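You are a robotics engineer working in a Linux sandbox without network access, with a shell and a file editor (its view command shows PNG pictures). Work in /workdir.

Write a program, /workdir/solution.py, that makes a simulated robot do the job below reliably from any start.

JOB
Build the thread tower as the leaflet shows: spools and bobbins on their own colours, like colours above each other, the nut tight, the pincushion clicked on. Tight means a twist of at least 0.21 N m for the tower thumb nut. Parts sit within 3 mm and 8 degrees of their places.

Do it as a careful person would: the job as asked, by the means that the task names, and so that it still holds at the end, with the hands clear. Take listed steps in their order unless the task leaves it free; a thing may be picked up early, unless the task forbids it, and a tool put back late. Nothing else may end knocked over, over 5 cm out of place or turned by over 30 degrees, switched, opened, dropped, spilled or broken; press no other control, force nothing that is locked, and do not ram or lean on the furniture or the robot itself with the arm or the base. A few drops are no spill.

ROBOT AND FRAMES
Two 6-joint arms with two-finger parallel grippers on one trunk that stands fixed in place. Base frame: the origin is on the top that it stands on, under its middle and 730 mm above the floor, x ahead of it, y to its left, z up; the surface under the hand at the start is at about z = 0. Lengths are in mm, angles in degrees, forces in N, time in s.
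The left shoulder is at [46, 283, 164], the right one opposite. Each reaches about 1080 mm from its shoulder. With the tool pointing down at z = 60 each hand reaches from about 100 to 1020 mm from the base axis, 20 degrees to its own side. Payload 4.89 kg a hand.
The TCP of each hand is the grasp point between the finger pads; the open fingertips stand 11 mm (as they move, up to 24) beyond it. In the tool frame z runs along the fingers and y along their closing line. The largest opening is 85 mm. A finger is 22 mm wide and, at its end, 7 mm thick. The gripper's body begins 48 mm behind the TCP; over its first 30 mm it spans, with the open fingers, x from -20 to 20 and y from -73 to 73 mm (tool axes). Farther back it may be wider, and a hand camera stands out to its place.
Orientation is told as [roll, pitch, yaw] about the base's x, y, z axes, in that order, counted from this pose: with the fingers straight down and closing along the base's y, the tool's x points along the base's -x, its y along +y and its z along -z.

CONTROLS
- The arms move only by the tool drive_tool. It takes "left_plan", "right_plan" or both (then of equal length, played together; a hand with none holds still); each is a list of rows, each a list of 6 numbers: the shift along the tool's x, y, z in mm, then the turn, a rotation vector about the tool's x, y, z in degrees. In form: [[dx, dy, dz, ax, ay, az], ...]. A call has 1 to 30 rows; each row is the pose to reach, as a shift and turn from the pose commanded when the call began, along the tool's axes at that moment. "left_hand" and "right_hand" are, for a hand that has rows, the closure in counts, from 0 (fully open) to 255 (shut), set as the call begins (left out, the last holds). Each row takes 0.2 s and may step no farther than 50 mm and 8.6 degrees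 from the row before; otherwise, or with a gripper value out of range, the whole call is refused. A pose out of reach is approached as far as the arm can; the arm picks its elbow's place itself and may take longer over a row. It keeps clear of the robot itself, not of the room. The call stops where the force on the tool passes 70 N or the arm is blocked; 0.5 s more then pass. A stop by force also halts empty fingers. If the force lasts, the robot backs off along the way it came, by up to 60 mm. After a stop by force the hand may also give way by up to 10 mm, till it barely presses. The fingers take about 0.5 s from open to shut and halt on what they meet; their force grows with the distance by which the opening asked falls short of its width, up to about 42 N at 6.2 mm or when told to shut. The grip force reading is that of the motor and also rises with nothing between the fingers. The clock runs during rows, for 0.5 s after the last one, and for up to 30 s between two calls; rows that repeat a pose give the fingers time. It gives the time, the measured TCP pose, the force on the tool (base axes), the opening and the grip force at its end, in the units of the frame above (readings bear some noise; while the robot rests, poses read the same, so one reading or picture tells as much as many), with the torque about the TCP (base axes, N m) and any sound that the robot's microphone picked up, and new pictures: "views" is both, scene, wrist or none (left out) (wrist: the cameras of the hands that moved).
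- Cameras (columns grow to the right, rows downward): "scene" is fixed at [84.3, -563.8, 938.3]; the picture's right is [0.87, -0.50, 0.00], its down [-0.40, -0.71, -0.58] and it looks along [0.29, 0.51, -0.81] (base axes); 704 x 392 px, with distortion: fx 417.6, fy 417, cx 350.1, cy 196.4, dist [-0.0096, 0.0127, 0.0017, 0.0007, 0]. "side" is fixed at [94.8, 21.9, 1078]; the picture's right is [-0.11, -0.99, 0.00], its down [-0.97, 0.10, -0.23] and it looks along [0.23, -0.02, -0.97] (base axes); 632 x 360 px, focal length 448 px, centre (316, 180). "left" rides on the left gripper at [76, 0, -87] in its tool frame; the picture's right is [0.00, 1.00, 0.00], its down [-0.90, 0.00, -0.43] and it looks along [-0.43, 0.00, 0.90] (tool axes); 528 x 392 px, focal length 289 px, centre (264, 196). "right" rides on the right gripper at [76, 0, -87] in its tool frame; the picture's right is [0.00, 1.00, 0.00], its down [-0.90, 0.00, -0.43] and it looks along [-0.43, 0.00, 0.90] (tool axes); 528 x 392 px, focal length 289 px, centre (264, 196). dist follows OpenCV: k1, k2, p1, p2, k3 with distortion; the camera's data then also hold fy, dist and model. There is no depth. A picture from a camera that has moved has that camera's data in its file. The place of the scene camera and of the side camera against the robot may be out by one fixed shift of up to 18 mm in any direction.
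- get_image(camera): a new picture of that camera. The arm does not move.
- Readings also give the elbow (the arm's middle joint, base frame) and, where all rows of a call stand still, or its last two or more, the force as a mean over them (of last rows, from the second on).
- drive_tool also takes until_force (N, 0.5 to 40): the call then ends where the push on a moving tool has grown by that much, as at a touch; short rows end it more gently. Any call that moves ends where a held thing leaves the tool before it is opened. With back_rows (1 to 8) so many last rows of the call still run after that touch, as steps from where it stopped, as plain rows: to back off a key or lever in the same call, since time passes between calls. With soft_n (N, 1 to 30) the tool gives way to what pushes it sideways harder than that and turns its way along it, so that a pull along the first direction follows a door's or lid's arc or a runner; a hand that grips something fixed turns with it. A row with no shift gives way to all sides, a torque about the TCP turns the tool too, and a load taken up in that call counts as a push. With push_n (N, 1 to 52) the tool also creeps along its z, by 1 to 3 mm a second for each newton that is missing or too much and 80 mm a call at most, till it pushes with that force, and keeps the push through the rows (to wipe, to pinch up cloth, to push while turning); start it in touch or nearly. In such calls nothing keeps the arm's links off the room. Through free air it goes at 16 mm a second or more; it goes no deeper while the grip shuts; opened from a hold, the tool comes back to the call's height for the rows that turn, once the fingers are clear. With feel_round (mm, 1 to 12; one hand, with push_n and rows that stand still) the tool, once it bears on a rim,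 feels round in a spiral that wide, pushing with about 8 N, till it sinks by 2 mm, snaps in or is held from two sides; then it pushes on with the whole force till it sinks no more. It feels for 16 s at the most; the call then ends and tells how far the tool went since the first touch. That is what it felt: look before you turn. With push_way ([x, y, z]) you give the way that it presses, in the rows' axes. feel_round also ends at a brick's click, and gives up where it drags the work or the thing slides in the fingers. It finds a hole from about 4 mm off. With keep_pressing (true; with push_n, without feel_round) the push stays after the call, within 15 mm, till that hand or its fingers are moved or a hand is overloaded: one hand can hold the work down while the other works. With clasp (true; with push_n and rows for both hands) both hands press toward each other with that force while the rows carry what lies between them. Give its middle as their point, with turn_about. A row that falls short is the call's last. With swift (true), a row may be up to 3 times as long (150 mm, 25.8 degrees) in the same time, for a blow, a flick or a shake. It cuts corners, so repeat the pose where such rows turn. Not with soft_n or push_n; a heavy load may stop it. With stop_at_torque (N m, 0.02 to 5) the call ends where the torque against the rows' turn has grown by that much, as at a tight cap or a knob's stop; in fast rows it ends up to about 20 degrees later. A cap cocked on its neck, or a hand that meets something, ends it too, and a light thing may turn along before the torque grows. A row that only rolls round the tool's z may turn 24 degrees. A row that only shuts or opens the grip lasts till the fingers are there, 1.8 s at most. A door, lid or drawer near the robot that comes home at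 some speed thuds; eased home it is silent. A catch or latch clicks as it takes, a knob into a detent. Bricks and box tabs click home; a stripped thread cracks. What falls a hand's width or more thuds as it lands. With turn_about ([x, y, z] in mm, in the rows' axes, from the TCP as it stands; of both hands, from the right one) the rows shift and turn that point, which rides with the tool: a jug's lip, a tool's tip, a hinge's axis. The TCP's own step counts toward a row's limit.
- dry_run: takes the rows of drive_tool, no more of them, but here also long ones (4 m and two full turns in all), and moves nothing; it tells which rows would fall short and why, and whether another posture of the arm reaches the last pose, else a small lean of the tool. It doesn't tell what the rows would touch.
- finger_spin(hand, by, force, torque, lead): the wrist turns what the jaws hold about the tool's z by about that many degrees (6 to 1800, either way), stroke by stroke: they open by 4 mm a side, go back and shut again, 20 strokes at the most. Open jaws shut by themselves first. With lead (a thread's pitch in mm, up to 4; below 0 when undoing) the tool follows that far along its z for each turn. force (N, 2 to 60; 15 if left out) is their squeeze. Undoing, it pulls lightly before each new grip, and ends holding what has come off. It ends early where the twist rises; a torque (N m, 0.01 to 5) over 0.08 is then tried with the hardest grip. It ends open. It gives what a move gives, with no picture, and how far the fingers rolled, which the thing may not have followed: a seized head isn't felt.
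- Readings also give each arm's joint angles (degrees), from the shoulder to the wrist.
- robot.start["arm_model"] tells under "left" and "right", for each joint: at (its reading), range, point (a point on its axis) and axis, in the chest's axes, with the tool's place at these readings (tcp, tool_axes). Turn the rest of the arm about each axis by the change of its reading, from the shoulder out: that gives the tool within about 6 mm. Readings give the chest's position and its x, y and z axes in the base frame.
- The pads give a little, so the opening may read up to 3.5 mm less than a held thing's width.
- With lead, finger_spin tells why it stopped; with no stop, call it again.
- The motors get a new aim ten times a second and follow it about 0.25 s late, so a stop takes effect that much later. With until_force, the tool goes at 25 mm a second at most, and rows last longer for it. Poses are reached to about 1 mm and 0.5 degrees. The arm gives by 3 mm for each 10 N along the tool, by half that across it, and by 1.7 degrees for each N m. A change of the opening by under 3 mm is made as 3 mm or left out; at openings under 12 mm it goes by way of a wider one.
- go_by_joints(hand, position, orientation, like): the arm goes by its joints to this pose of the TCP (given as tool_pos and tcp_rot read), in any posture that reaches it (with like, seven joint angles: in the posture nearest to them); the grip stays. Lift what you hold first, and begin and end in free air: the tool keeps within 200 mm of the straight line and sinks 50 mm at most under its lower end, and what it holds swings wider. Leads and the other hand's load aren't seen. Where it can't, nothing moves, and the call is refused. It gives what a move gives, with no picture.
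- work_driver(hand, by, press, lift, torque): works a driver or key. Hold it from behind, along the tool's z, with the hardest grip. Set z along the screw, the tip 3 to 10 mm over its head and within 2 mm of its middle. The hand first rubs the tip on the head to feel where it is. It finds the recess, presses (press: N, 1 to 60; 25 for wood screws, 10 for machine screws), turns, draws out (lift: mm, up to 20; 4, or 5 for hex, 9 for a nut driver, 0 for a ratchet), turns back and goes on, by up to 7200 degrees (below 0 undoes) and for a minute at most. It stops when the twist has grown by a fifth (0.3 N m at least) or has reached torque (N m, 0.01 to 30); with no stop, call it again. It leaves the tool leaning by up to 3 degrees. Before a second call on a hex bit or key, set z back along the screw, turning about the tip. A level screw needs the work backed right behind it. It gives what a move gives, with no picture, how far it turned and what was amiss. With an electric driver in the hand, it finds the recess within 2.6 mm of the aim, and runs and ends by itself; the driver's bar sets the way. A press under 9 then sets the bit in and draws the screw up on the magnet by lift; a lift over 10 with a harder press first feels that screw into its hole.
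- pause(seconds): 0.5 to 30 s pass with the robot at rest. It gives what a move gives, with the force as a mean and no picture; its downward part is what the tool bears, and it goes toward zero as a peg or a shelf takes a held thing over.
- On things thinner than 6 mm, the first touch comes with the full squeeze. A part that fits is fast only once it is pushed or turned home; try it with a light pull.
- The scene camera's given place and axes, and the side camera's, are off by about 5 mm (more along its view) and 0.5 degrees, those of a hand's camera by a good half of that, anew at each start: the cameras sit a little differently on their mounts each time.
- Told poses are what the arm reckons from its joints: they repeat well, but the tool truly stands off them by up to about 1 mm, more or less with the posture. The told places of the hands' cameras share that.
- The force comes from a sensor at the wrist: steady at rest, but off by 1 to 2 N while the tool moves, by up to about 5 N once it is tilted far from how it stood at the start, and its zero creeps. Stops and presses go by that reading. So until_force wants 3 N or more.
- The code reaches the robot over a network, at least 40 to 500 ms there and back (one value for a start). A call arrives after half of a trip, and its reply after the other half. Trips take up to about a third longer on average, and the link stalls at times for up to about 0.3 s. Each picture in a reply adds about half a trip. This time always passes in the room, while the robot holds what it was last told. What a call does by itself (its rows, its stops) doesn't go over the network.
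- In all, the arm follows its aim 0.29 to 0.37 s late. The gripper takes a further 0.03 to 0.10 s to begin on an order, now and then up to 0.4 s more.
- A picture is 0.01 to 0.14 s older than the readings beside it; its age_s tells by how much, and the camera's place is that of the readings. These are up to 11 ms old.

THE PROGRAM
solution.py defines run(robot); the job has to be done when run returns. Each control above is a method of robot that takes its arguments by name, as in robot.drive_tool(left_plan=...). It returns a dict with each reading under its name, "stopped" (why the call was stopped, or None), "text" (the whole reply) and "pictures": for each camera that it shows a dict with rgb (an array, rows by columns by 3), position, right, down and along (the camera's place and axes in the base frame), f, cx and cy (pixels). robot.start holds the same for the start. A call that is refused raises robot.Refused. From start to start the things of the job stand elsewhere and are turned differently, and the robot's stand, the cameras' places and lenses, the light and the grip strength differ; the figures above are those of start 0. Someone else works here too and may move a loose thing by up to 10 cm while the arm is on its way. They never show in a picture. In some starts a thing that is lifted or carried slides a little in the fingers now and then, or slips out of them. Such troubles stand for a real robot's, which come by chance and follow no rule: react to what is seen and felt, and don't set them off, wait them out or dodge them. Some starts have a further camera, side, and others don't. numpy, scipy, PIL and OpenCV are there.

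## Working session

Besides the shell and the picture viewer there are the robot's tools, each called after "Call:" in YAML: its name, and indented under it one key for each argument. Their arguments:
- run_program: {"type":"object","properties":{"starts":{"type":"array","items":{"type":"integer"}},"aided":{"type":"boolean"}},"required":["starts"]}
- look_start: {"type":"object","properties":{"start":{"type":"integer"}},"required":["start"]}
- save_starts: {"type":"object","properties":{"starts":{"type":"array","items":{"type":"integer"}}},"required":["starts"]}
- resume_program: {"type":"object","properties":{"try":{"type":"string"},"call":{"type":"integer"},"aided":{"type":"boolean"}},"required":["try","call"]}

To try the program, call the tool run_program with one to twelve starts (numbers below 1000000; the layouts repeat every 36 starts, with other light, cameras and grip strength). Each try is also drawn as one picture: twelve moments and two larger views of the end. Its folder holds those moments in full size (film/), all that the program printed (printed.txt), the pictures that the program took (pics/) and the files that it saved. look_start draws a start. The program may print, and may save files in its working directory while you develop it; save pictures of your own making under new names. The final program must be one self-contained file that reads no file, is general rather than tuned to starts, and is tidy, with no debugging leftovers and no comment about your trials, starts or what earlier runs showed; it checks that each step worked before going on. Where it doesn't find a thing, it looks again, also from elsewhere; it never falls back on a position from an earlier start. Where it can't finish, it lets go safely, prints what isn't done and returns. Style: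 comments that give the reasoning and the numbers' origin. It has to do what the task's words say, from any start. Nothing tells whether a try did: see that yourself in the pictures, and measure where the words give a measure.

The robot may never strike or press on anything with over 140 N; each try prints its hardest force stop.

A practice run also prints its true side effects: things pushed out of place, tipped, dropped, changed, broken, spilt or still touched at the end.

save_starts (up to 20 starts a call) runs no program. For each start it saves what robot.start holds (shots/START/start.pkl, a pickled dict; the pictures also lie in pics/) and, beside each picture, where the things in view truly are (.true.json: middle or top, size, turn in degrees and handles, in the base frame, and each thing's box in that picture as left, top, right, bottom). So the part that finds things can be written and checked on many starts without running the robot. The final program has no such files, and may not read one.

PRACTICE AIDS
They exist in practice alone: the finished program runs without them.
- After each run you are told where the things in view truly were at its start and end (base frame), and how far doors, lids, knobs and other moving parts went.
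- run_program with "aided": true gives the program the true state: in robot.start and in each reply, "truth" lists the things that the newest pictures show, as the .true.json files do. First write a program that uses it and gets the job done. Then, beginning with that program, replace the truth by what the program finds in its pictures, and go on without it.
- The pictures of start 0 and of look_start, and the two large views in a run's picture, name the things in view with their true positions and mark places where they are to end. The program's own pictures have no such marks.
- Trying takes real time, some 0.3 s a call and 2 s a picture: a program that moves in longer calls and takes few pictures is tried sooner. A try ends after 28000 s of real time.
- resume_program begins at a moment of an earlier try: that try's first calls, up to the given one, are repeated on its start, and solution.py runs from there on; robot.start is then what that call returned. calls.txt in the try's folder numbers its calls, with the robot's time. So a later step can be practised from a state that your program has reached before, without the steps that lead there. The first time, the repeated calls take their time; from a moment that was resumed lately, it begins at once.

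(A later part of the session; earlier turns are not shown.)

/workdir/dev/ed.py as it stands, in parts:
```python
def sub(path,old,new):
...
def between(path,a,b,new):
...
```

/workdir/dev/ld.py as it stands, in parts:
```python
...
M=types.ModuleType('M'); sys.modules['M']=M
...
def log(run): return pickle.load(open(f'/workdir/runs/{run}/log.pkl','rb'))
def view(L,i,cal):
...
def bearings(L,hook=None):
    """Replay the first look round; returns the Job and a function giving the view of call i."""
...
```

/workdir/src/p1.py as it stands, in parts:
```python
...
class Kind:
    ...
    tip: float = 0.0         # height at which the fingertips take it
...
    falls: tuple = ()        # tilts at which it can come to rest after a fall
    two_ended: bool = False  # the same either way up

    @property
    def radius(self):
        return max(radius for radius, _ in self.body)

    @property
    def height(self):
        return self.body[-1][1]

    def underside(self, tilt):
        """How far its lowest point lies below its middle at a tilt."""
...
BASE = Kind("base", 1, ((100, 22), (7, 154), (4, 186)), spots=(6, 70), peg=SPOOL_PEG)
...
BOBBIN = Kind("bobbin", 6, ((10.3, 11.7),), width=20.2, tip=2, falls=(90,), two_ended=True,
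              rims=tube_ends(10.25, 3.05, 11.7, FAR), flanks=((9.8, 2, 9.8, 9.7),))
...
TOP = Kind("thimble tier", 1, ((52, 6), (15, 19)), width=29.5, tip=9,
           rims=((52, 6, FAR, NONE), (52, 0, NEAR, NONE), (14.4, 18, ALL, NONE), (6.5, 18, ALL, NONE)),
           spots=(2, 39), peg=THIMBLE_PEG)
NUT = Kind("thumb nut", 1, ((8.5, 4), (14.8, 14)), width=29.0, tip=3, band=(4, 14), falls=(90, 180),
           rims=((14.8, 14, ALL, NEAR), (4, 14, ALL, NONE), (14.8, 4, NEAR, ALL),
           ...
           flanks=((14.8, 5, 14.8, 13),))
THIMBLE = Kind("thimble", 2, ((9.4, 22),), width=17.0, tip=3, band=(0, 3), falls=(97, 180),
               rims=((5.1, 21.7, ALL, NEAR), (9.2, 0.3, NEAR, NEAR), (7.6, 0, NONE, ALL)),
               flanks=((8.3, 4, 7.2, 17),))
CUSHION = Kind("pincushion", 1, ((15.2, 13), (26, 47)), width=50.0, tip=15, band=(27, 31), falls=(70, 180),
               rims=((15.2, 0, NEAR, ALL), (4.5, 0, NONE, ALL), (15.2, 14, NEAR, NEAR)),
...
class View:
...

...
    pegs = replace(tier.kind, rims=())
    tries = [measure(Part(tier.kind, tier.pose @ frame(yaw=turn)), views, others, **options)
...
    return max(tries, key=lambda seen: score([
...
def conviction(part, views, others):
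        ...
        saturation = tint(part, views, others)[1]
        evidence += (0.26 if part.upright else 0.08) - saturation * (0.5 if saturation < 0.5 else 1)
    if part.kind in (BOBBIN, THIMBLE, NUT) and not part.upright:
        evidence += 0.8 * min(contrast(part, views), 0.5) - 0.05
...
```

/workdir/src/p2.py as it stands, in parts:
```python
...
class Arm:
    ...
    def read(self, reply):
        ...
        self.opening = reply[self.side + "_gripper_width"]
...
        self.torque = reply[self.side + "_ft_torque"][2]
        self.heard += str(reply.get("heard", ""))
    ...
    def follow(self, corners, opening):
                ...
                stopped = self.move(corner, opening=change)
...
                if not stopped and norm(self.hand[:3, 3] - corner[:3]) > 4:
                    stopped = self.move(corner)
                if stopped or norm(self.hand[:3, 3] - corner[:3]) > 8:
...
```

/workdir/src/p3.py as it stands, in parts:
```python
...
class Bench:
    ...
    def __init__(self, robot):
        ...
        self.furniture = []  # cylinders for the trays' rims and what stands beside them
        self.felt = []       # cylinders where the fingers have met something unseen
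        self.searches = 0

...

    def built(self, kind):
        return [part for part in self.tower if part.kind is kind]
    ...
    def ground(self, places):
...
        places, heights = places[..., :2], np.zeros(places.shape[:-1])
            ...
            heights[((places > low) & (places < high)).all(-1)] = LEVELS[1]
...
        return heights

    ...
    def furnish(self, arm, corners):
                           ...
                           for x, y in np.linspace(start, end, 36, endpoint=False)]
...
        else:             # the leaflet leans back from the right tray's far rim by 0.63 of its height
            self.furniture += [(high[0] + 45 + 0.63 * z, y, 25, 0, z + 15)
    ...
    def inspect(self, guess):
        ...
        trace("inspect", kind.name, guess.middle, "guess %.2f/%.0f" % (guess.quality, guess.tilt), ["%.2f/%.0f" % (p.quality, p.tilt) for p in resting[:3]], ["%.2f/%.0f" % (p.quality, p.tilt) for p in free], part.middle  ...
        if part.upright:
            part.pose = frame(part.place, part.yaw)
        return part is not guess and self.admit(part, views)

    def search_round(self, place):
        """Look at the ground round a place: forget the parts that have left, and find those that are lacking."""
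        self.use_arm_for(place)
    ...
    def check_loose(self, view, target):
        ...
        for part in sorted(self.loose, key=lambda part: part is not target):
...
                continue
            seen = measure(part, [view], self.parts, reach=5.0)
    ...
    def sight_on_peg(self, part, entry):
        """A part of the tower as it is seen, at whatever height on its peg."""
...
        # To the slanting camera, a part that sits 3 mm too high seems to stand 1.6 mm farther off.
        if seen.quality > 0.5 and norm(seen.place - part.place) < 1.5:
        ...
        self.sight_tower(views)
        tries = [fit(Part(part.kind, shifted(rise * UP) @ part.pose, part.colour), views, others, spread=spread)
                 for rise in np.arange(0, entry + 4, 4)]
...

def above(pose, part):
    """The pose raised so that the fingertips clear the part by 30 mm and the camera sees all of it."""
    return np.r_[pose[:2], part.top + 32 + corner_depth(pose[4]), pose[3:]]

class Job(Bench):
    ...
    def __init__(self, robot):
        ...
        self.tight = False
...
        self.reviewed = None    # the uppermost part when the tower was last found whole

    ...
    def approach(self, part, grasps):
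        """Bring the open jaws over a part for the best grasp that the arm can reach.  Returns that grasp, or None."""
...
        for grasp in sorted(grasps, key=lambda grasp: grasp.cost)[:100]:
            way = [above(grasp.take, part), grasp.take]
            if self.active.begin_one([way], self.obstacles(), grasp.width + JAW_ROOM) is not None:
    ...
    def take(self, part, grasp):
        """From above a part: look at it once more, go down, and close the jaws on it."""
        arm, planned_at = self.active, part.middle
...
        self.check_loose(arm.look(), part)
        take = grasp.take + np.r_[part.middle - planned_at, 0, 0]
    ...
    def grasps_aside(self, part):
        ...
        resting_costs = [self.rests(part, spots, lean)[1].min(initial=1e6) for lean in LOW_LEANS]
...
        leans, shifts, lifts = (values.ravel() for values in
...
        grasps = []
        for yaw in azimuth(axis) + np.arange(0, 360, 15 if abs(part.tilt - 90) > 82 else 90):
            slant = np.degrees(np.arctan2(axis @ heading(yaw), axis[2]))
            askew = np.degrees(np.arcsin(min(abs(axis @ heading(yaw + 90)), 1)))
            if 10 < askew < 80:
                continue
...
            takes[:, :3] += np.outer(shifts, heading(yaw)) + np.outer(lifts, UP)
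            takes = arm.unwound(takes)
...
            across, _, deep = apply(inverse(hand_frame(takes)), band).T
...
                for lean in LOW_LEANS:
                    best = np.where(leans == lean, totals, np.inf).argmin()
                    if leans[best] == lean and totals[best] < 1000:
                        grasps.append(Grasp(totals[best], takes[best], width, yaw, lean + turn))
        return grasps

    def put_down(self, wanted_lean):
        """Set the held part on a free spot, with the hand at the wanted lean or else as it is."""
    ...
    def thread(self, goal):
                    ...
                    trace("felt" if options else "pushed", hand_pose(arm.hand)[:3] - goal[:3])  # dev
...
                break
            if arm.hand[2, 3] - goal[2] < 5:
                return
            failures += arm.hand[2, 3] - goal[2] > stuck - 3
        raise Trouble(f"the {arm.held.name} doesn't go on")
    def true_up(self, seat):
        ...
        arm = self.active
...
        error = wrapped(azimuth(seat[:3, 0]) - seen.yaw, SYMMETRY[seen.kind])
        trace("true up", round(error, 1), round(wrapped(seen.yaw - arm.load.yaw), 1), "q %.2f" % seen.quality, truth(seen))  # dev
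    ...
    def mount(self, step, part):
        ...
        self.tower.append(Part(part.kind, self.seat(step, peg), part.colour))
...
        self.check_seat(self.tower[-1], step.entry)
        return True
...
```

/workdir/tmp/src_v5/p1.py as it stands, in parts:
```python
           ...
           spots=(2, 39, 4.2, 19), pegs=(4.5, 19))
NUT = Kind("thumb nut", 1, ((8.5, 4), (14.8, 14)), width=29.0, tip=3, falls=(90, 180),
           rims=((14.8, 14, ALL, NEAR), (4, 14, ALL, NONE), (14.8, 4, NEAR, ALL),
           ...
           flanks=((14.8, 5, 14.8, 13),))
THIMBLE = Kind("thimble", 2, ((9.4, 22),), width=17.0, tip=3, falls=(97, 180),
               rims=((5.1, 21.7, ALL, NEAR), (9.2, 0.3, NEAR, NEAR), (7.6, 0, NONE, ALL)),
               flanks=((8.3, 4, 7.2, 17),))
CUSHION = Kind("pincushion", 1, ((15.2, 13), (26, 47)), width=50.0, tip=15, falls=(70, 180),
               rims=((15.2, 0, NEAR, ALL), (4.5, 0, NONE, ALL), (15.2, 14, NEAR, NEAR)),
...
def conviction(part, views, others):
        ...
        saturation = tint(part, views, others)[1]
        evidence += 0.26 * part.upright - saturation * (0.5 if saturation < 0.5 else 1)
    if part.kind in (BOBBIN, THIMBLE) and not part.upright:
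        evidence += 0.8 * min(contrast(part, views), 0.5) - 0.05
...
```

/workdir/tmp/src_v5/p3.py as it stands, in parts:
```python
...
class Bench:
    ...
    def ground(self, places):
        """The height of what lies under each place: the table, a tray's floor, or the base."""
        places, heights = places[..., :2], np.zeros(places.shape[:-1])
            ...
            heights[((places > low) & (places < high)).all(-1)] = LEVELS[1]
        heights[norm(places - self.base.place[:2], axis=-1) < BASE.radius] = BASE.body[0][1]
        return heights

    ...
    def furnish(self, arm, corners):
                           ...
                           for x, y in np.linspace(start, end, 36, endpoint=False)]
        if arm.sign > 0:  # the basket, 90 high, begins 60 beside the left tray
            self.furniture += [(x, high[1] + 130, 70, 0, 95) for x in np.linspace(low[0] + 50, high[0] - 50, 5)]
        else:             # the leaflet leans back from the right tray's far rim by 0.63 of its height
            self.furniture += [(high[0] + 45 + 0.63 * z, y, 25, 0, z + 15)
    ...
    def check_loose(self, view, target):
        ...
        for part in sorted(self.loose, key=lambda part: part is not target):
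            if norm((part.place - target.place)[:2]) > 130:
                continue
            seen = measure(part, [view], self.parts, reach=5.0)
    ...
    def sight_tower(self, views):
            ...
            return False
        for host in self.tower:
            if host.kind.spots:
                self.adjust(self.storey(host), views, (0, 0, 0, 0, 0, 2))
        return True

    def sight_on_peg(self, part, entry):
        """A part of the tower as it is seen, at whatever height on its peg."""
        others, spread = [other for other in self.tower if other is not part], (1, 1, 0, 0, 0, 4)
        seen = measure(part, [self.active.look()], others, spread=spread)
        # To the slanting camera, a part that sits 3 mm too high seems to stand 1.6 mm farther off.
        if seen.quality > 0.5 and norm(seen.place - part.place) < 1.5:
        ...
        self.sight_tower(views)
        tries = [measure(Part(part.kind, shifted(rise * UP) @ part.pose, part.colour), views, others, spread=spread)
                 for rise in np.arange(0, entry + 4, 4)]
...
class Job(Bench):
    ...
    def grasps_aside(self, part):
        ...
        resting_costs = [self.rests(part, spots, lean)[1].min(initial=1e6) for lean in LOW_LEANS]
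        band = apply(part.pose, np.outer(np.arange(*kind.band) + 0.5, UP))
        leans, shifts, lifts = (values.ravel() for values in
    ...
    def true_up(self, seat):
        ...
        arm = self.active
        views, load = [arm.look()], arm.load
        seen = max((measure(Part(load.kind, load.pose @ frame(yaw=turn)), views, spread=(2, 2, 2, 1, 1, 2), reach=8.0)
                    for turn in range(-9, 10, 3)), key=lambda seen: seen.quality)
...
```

```bash
cd /workdir && grep -c "measure_turn" src/p1.py src/p3.py; cat > tmp/e.py <<'EOF'
import sys; sys.path.insert(0,'dev')
from ed import *
# --- parts
sub('p1','''    falls: tuple = ()        # tilts''','''    band: tuple = None       # heights between which it is widest, unless it is so from end to end
    falls: tuple = ()        # tilts''')
between('p1','''    @property
    def band(self):''','    def underside','')
sub('p1','width=29.0, tip=3, falls','width=29.0, tip=3, band=(4, 14), falls')
sub('p1','width=17.0, tip=3, falls','width=17.0, tip=3, band=(0, 3), falls')
sub('p1','width=50.0, tip=15, falls','width=50.0, tip=15, band=(27, 31), falls')
sub('p1','for turn in range(-18, 19, 3)]','for turn in range(-12, 13, 3)]')
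sub('p1','"""A tier that may have turned far.  Its rims match at any turn, so its pegs and discs alone decide."""',
 '"""A tier, anywhere in its 8 degrees of play.  Its rims match at any turn, so its pegs and discs alone decide."""')
sub('p1','''        evidence += 0.26 * part.upright - saturation''','''        evidence += (0.26 if part.upright else 0.08) - saturation''')
sub('p1','if part.kind in (BOBBIN, THIMBLE) and not part.upright','if part.kind in (BOBBIN, THIMBLE, NUT) and not part.upright')
# --- arm
sub('p2','''        self.torque = reply''','''        self.force = norm(reply[self.side + "_contact_force"])
        self.torque = reply''')
sub('p2','''                if not stopped and norm(self.hand[:3, 3] - corner[:3]) > 4:
''','''                if self.force > 10:  # twice what a tilt can make the sensor read
                    stopped = "it met something"
                if not stopped and norm(self.hand[:3, 3] - corner[:3]) > 4:
''')
# --- bench
sub('p3','''        if arm.sign > 0:  # the basket, 90 high, begins 60 beside the left tray
            self.furniture += [(x, high[1] + 130, 70, 0, 95) for x in np.linspace(low[0] + 50, high[0] - 50, 5)]
''','''        if arm.sign > 0:  # the basket, 220 by 200 and with its cloth 80 high, begins 58 beside the left tray
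            self.furniture += [(low[0] + x, high[1] + y, 30, 0, 80)
                               for x in range(18, 190, 28) for y in range(85, 240, 30)]
''')
sub('p3','''        """The height of what lies under each place: the table, a tray's floor, or the base."""''',
'''        """The height of what lies under each place: the table, a tray's floor, the base or a tier."""''')
sub('p3','''        heights[norm(places - self.base.place[:2], axis=-1) < BASE.radius] = BASE.body[0][1]
''','''        for host in self.hosts:
            heights[norm(places - host.place[:2], axis=-1) < host.kind.radius] = host.place[2] + host.kind.body[0][1]
''')
sub('p3','''    def built(self, kind):''','''    @property
    def hosts(self):
        """The base, and the tiers that are on it."""
        return [part for part in self.tower if part.kind.spots]

    def built(self, kind):''')
sub('p3','''        for host in self.tower:
            if host.kind.spots:
                self.adjust(self.storey(host), views, (0, 0, 0, 0, 0, 2))
''','''        for host in self.hosts:
            self.adjust(self.storey(host), views, (0, 0, 0, 0, 0, 2))
''')
sub('p3','''            if norm((part.place - target.place)[:2]) > 130:
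''','''            summit = np.r_[part.middle[:2], part.top]
            if norm((part.place - target.place)[:2]) > 130 or hidden(summit[None], view.eye, self.furniture).any():
''')
sub('p3','''        others, spread = [other for other in self.tower if other is not part], (1, 1, 0, 0, 0, 4)
        seen = measure(part, [self.active.look()], others, spread=spread)
''','''        others, spread = [other for other in self.tower if other is not part], (1, 1, 0, 0, 0, 2)
        fit = measure_turn if part.kind.spots else measure
        seen = fit(part, [self.active.look()], others, spread=spread)
''')
sub('p3','tries = [measure(Part(part.kind, shifted(rise * UP)','tries = [fit(Part(part.kind, shifted(rise * UP)')
sub('p1','def measure_turn(tier, views, others=(), spread=(1, 1, 0, 0, 0, 2), reach=4.0):','def measure_turn(tier, views, others=(), **options):')
sub('p1','views, others, spread=spread, reach=reach)\n             for turn','views, others, **options)\n             for turn')
between('p3','''        views, load = [arm.look()], arm.load
''','        error = wrapped','''        seen = measure_turn(arm.load, [arm.look()], spread=(2, 2, 2, 1, 1, 2), reach=8.0)
''')
# --- grips
between('p3','''    if part.upright:
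        point, heights''','\n\ndef above','''    if part.upright:
        heights = part.bottom + kind.tip + corner_depth(leans)
    else:
        heights = np.maximum(part.middle[2], part.bottom + FLOOR_GAP + corner_depth(leans))
    return np.c_[np.tile(part.middle[:2], (len(yaws), 1)), heights, yaws, leans]
''')
between('p3','''        band = apply(part.pose, np.outer(np.arange(*kind.band)''','    def put_down','''        low, high = kind.band or (0, kind.height)
        band = apply(part.pose, np.outer(np.arange(low + 1, kind.height if part.upright else high), UP))
        leans, shifts, lifts = (values.ravel() for values in
                                np.meshgrid(LOW_LEANS, np.arange(-9, 10, 3), (0, 3.5, 7), indexing="ij"))
        grasps = []
        for yaw in azimuth(axis) + np.arange(0, 360, 15 if abs(part.tilt - 90) > 82 else 90):
            slant = np.degrees(np.arctan2(axis @ heading(yaw), axis[2]))
            askew = np.degrees(np.arcsin(min(abs(axis @ heading(yaw + 90)), 1)))
            if 10 < askew < 80:
                continue
            width, takes = kind.width if askew < 10 else kind.height, grips(part, yaw, leans)
            takes[:, :3] += np.outer(shifts, heading(yaw)) + np.outer(lifts, UP)
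            takes = arm.unwound(takes)
            # Unless its widest place lies well inside the pads, their edges squeeze it out.
            across, _, deep = apply(inverse(hand_frame(takes)), band).T
            inside = np.minimum(11 - np.abs(across), deep + GRIP_DEPTH).max(0)
            costs = (arm.crowding(takes, width + JAW_ROOM, self.obstacles(but=part)) + np.hypot(shifts, lifts) / 4
                     + np.abs(leans) / 30 + np.where(inside < 1.5, np.inf, 3 * np.maximum(4.5 - inside, 0)))
            turns = [(0, 30)]  # changes of the lean, and what each costs
            if askew < 10 and part.tilt > 115:
                turns += [(wrapped(side - slant), 0) for side in (85, -85)]
            elif askew < 10 and not part.upright:
                # Where the fingertips stand out under its foot, it has that far to drop.  A slight tilt rights itself.
                drop = np.maximum(corner_depth(70) + FLOOR_GAP - (takes[:, :3] - part.place) @ axis, 0)
                turns += [(-slant, drop / 2), (-0.87 * slant, drop / 2 + 2)]
            for turn, extra in turns:
                totals = costs + extra + np.interp(leans + turn, LOW_LEANS, resting_costs, np.inf, np.inf)
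                for lean in LOW_LEANS:
                    best = np.where(leans == lean, totals, np.inf).argmin()
                    if leans[best] == lean and totals[best] < 1000:
                        grasps.append(Grasp(totals[best], takes[best], width, yaw, lean + turn))
        return grasps

''')
sub('p3','''        for grasp in sorted(grasps, key=lambda grasp: grasp.cost)[:100]:
''','''        for grasp in grasps:  # what has just failed is better tried from another side
            grasp.cost += 8 * sum(norm((grasp.take - take) / [5, 5, 20, 40, 40]) < 1 for take in self.tried)
        for grasp in sorted(grasps, key=lambda grasp: grasp.cost)[:100]:
''')
sub('p3','''        arm, planned_at = self.active, part.middle
''','''        arm, planned_at = self.active, part.middle
        self.tried.append(grasp.take)
''')
sub('p3','''        self.felt = []
        self.check_seat''','''        self.felt, self.tried = [], []
        self.check_seat''')
sub('p3','''        self.reviewed = None ''','''        self.tried = []         # the grips since the tower last grew
        self.reviewed = None ''')
sub('p3','''            if arm.hand[2, 3] - goal[2] < 5:
                return
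''','''            if norm(arm.hand[:2, 3] - goal[:2]) > 9:  # it has slid down beside the peg
                break
            if arm.hand[2, 3] - goal[2] < 5:
                return
''')
EOF
python3 tmp/e.py && python3 - <<'EOF'
import glob,re,numpy as np
v=[]
for f in glob.glob('/workdir/runs/03[0156]*/trace.txt'):
    for l in open(f):
        w=l.split()
        if len(w)>2 and w[2] in('felt','pushed'):
            x=[float(a) for a in re.search(r'\[(.*)\]',l).group(1).split()]; v.append(np.hypot(*x[:2]))
print(np.sort(v)[-12:].round(1))
EOF
cat > dev/x_slip2.py <<'EOF'


# Let the small parts fall during their first lift, leaning, so that they land any way up.
_line_up = Job.line_up
_D = {}
def _lu(self, step, peg, yaw):
    arm = self.active; key = (step.kind, len(self.built(step.kind)))
    if _D.get(key, 0) < {THIMBLE: 2, NUT: 1, CUSHION: 1, TOP: 1, BOBBIN: 1}.get(step.kind, 0) and key[1] < 2:
        _D[key] = _D.get(key, 0) + 1; rng = np.random.default_rng(int(abs(arm.pose[0]) * 100))
        up = raised(arm.pose, rng.uniform(30, 60))
        arm.move(up)
        up[4] -= np.sign(up[4] - 5) * rng.uniform(20, 45) * (0.3 if step.kind.spots else 1)
        arm.move(up)
        trace("FORCED DROP", arm.held.name)
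        arm.jaws(arm.opening + 10); arm.move(raised(arm.pose, 60)); arm.jaws(0)
    return _line_up(self, step, peg, yaw)
Job.line_up = _lu
EOF
dev/build.sh dev/x_slip2.py; cat > dev/t13.py <<'EOF'
from ld import *
L=log('031_start41'); J,V=bearings(L); print(len(J.loose),[round(p.quality,2) for p in J.loose if p.kind.spots])
J.active=J.arms[0]; J.loose=[]
for k in (M.THIMBLE,M.BOBBIN,M.NUT,M.SHORT,M.SPOOL,M.LONG,M.CUSHION):
  for t in k.falls:
    p=M.Part(k,M.frame((330,330,0),30,t)); p.pose[2,3]+=7-p.bottom; J.loose=[p]
    G=sorted(J.grasps_aside(p),key=lambda g:g.cost)[:3]
    print(k.name,t,['c%.1f lean %.0f>%.0f at %.1f'%(g.cost,g.take[4],g.lean,(g.take[:3]-p.place)@p.pose[:3,2]) for g in G])
EOF
python3 dev/t13.py
```

```text
src/p1.py:1
src/p3.py:0
[ 2.2  2.6  2.7  2.8  3.   3.   3.   3.2  3.3  5.8  5.8 12.1]
1780 solution.py
20 [0.94, 0.8]
thimble 97 ['c12.5 lean 55>-42 at 3.9', 'c12.7 lean 60>-37 at 3.9', 'c12.8 lean 65>-32 at 4.0']
thimble 180 ['c3.7 lean -30>65 at 0.8', 'c3.7 lean -30>65 at 0.8', 'c3.7 lean -30>65 at 0.8']
bobbin 90 ['c7.6 lean 55>-35 at 14.9', 'c7.7 lean 60>-30 at 14.9', 'c7.9 lean 50>-40 at 14.9']
thumb nut 90 ['c5.0 lean 45>-45 at 16.0', 'c5.2 lean 50>-40 at 16.0', 'c5.3 lean 55>-35 at 16.0']
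thumb nut 180 ['c3.3 lean -30>65 at -3.4', 'c3.3 lean -30>65 at -3.4', 'c3.3 lean -30>65 at -3.4']
short column 90 ['c3.9 lean 45>-45 at 17.0', 'c4.0 lean 50>-40 at 17.0', 'c4.2 lean 55>-35 at 17.0']
spool 90 ['c3.4 lean 45>-45 at 23.0', 'c3.5 lean 50>-40 at 23.0', 'c3.6 lean 55>-35 at 23.0']
long column 90 ['c3.6 lean 45>-45 at 32.0', 'c3.8 lean 50>-40 at 32.0', 'c3.9 lean 55>-35 at 32.0']
pincushion 70 ['c1.0 lean 25>-45 at 23.5', 'c1.1 lean 30>-40 at 23.5', 'c1.2 lean 35>-35 at 23.5']
pincushion 180 ['c1.5 lean -30>65 at 23.5', 'c1.5 lean -30>65 at 23.5', 'c1.5 lean -30>65 at 23.5']
```

```bash
cd /workdir && ls && cat dev/build.sh && wc -l src/*.py solution.py && cat dev/x_slip2.py
```

```text
dev
pics
runs
shots
solution.py
src
start0
tmp
#!/bin/bash
cd /workdir
if [ "$1" = final ]; then cat src/p1.py src/p2.py src/p3.py | grep -v '# dev$' > solution.py
else cat src/p1.py src/p2.py src/p3.py $1 dev/tail.py > solution.py; fi
python3 -c "import ast;ast.parse(open('solution.py').read())"; wc -l solution.py
   623 src/p1.py
   288 src/p2.py
   819 src/p3.py
  1780 solution.py
  3510 total


# Let the small parts fall during their first lift, leaning, so that they land any way up.
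_line_up = Job.line_up
_D = {}
def _lu(self, step, peg, yaw):
    arm = self.active; key = (step.kind, len(self.built(step.kind)))
    if _D.get(key, 0) < {THIMBLE: 2, NUT: 1, CUSHION: 1, TOP: 1, BOBBIN: 1}.get(step.kind, 0) and key[1] < 2:
        _D[key] = _D.get(key, 0) + 1; rng = np.random.default_rng(int(abs(arm.pose[0]) * 100))
        up = raised(arm.pose, rng.uniform(30, 60))
        arm.move(up)
        up[4] -= np.sign(up[4] - 5) * rng.uniform(20, 45) * (0.3 if step.kind.spots else 1)
        arm.move(up)
        trace("FORCED DROP", arm.held.name)
        arm.jaws(arm.opening + 10); arm.move(raised(arm.pose, 60)); arm.jaws(0)
    return _line_up(self, step, peg, yaw)
Job.line_up = _lu
```

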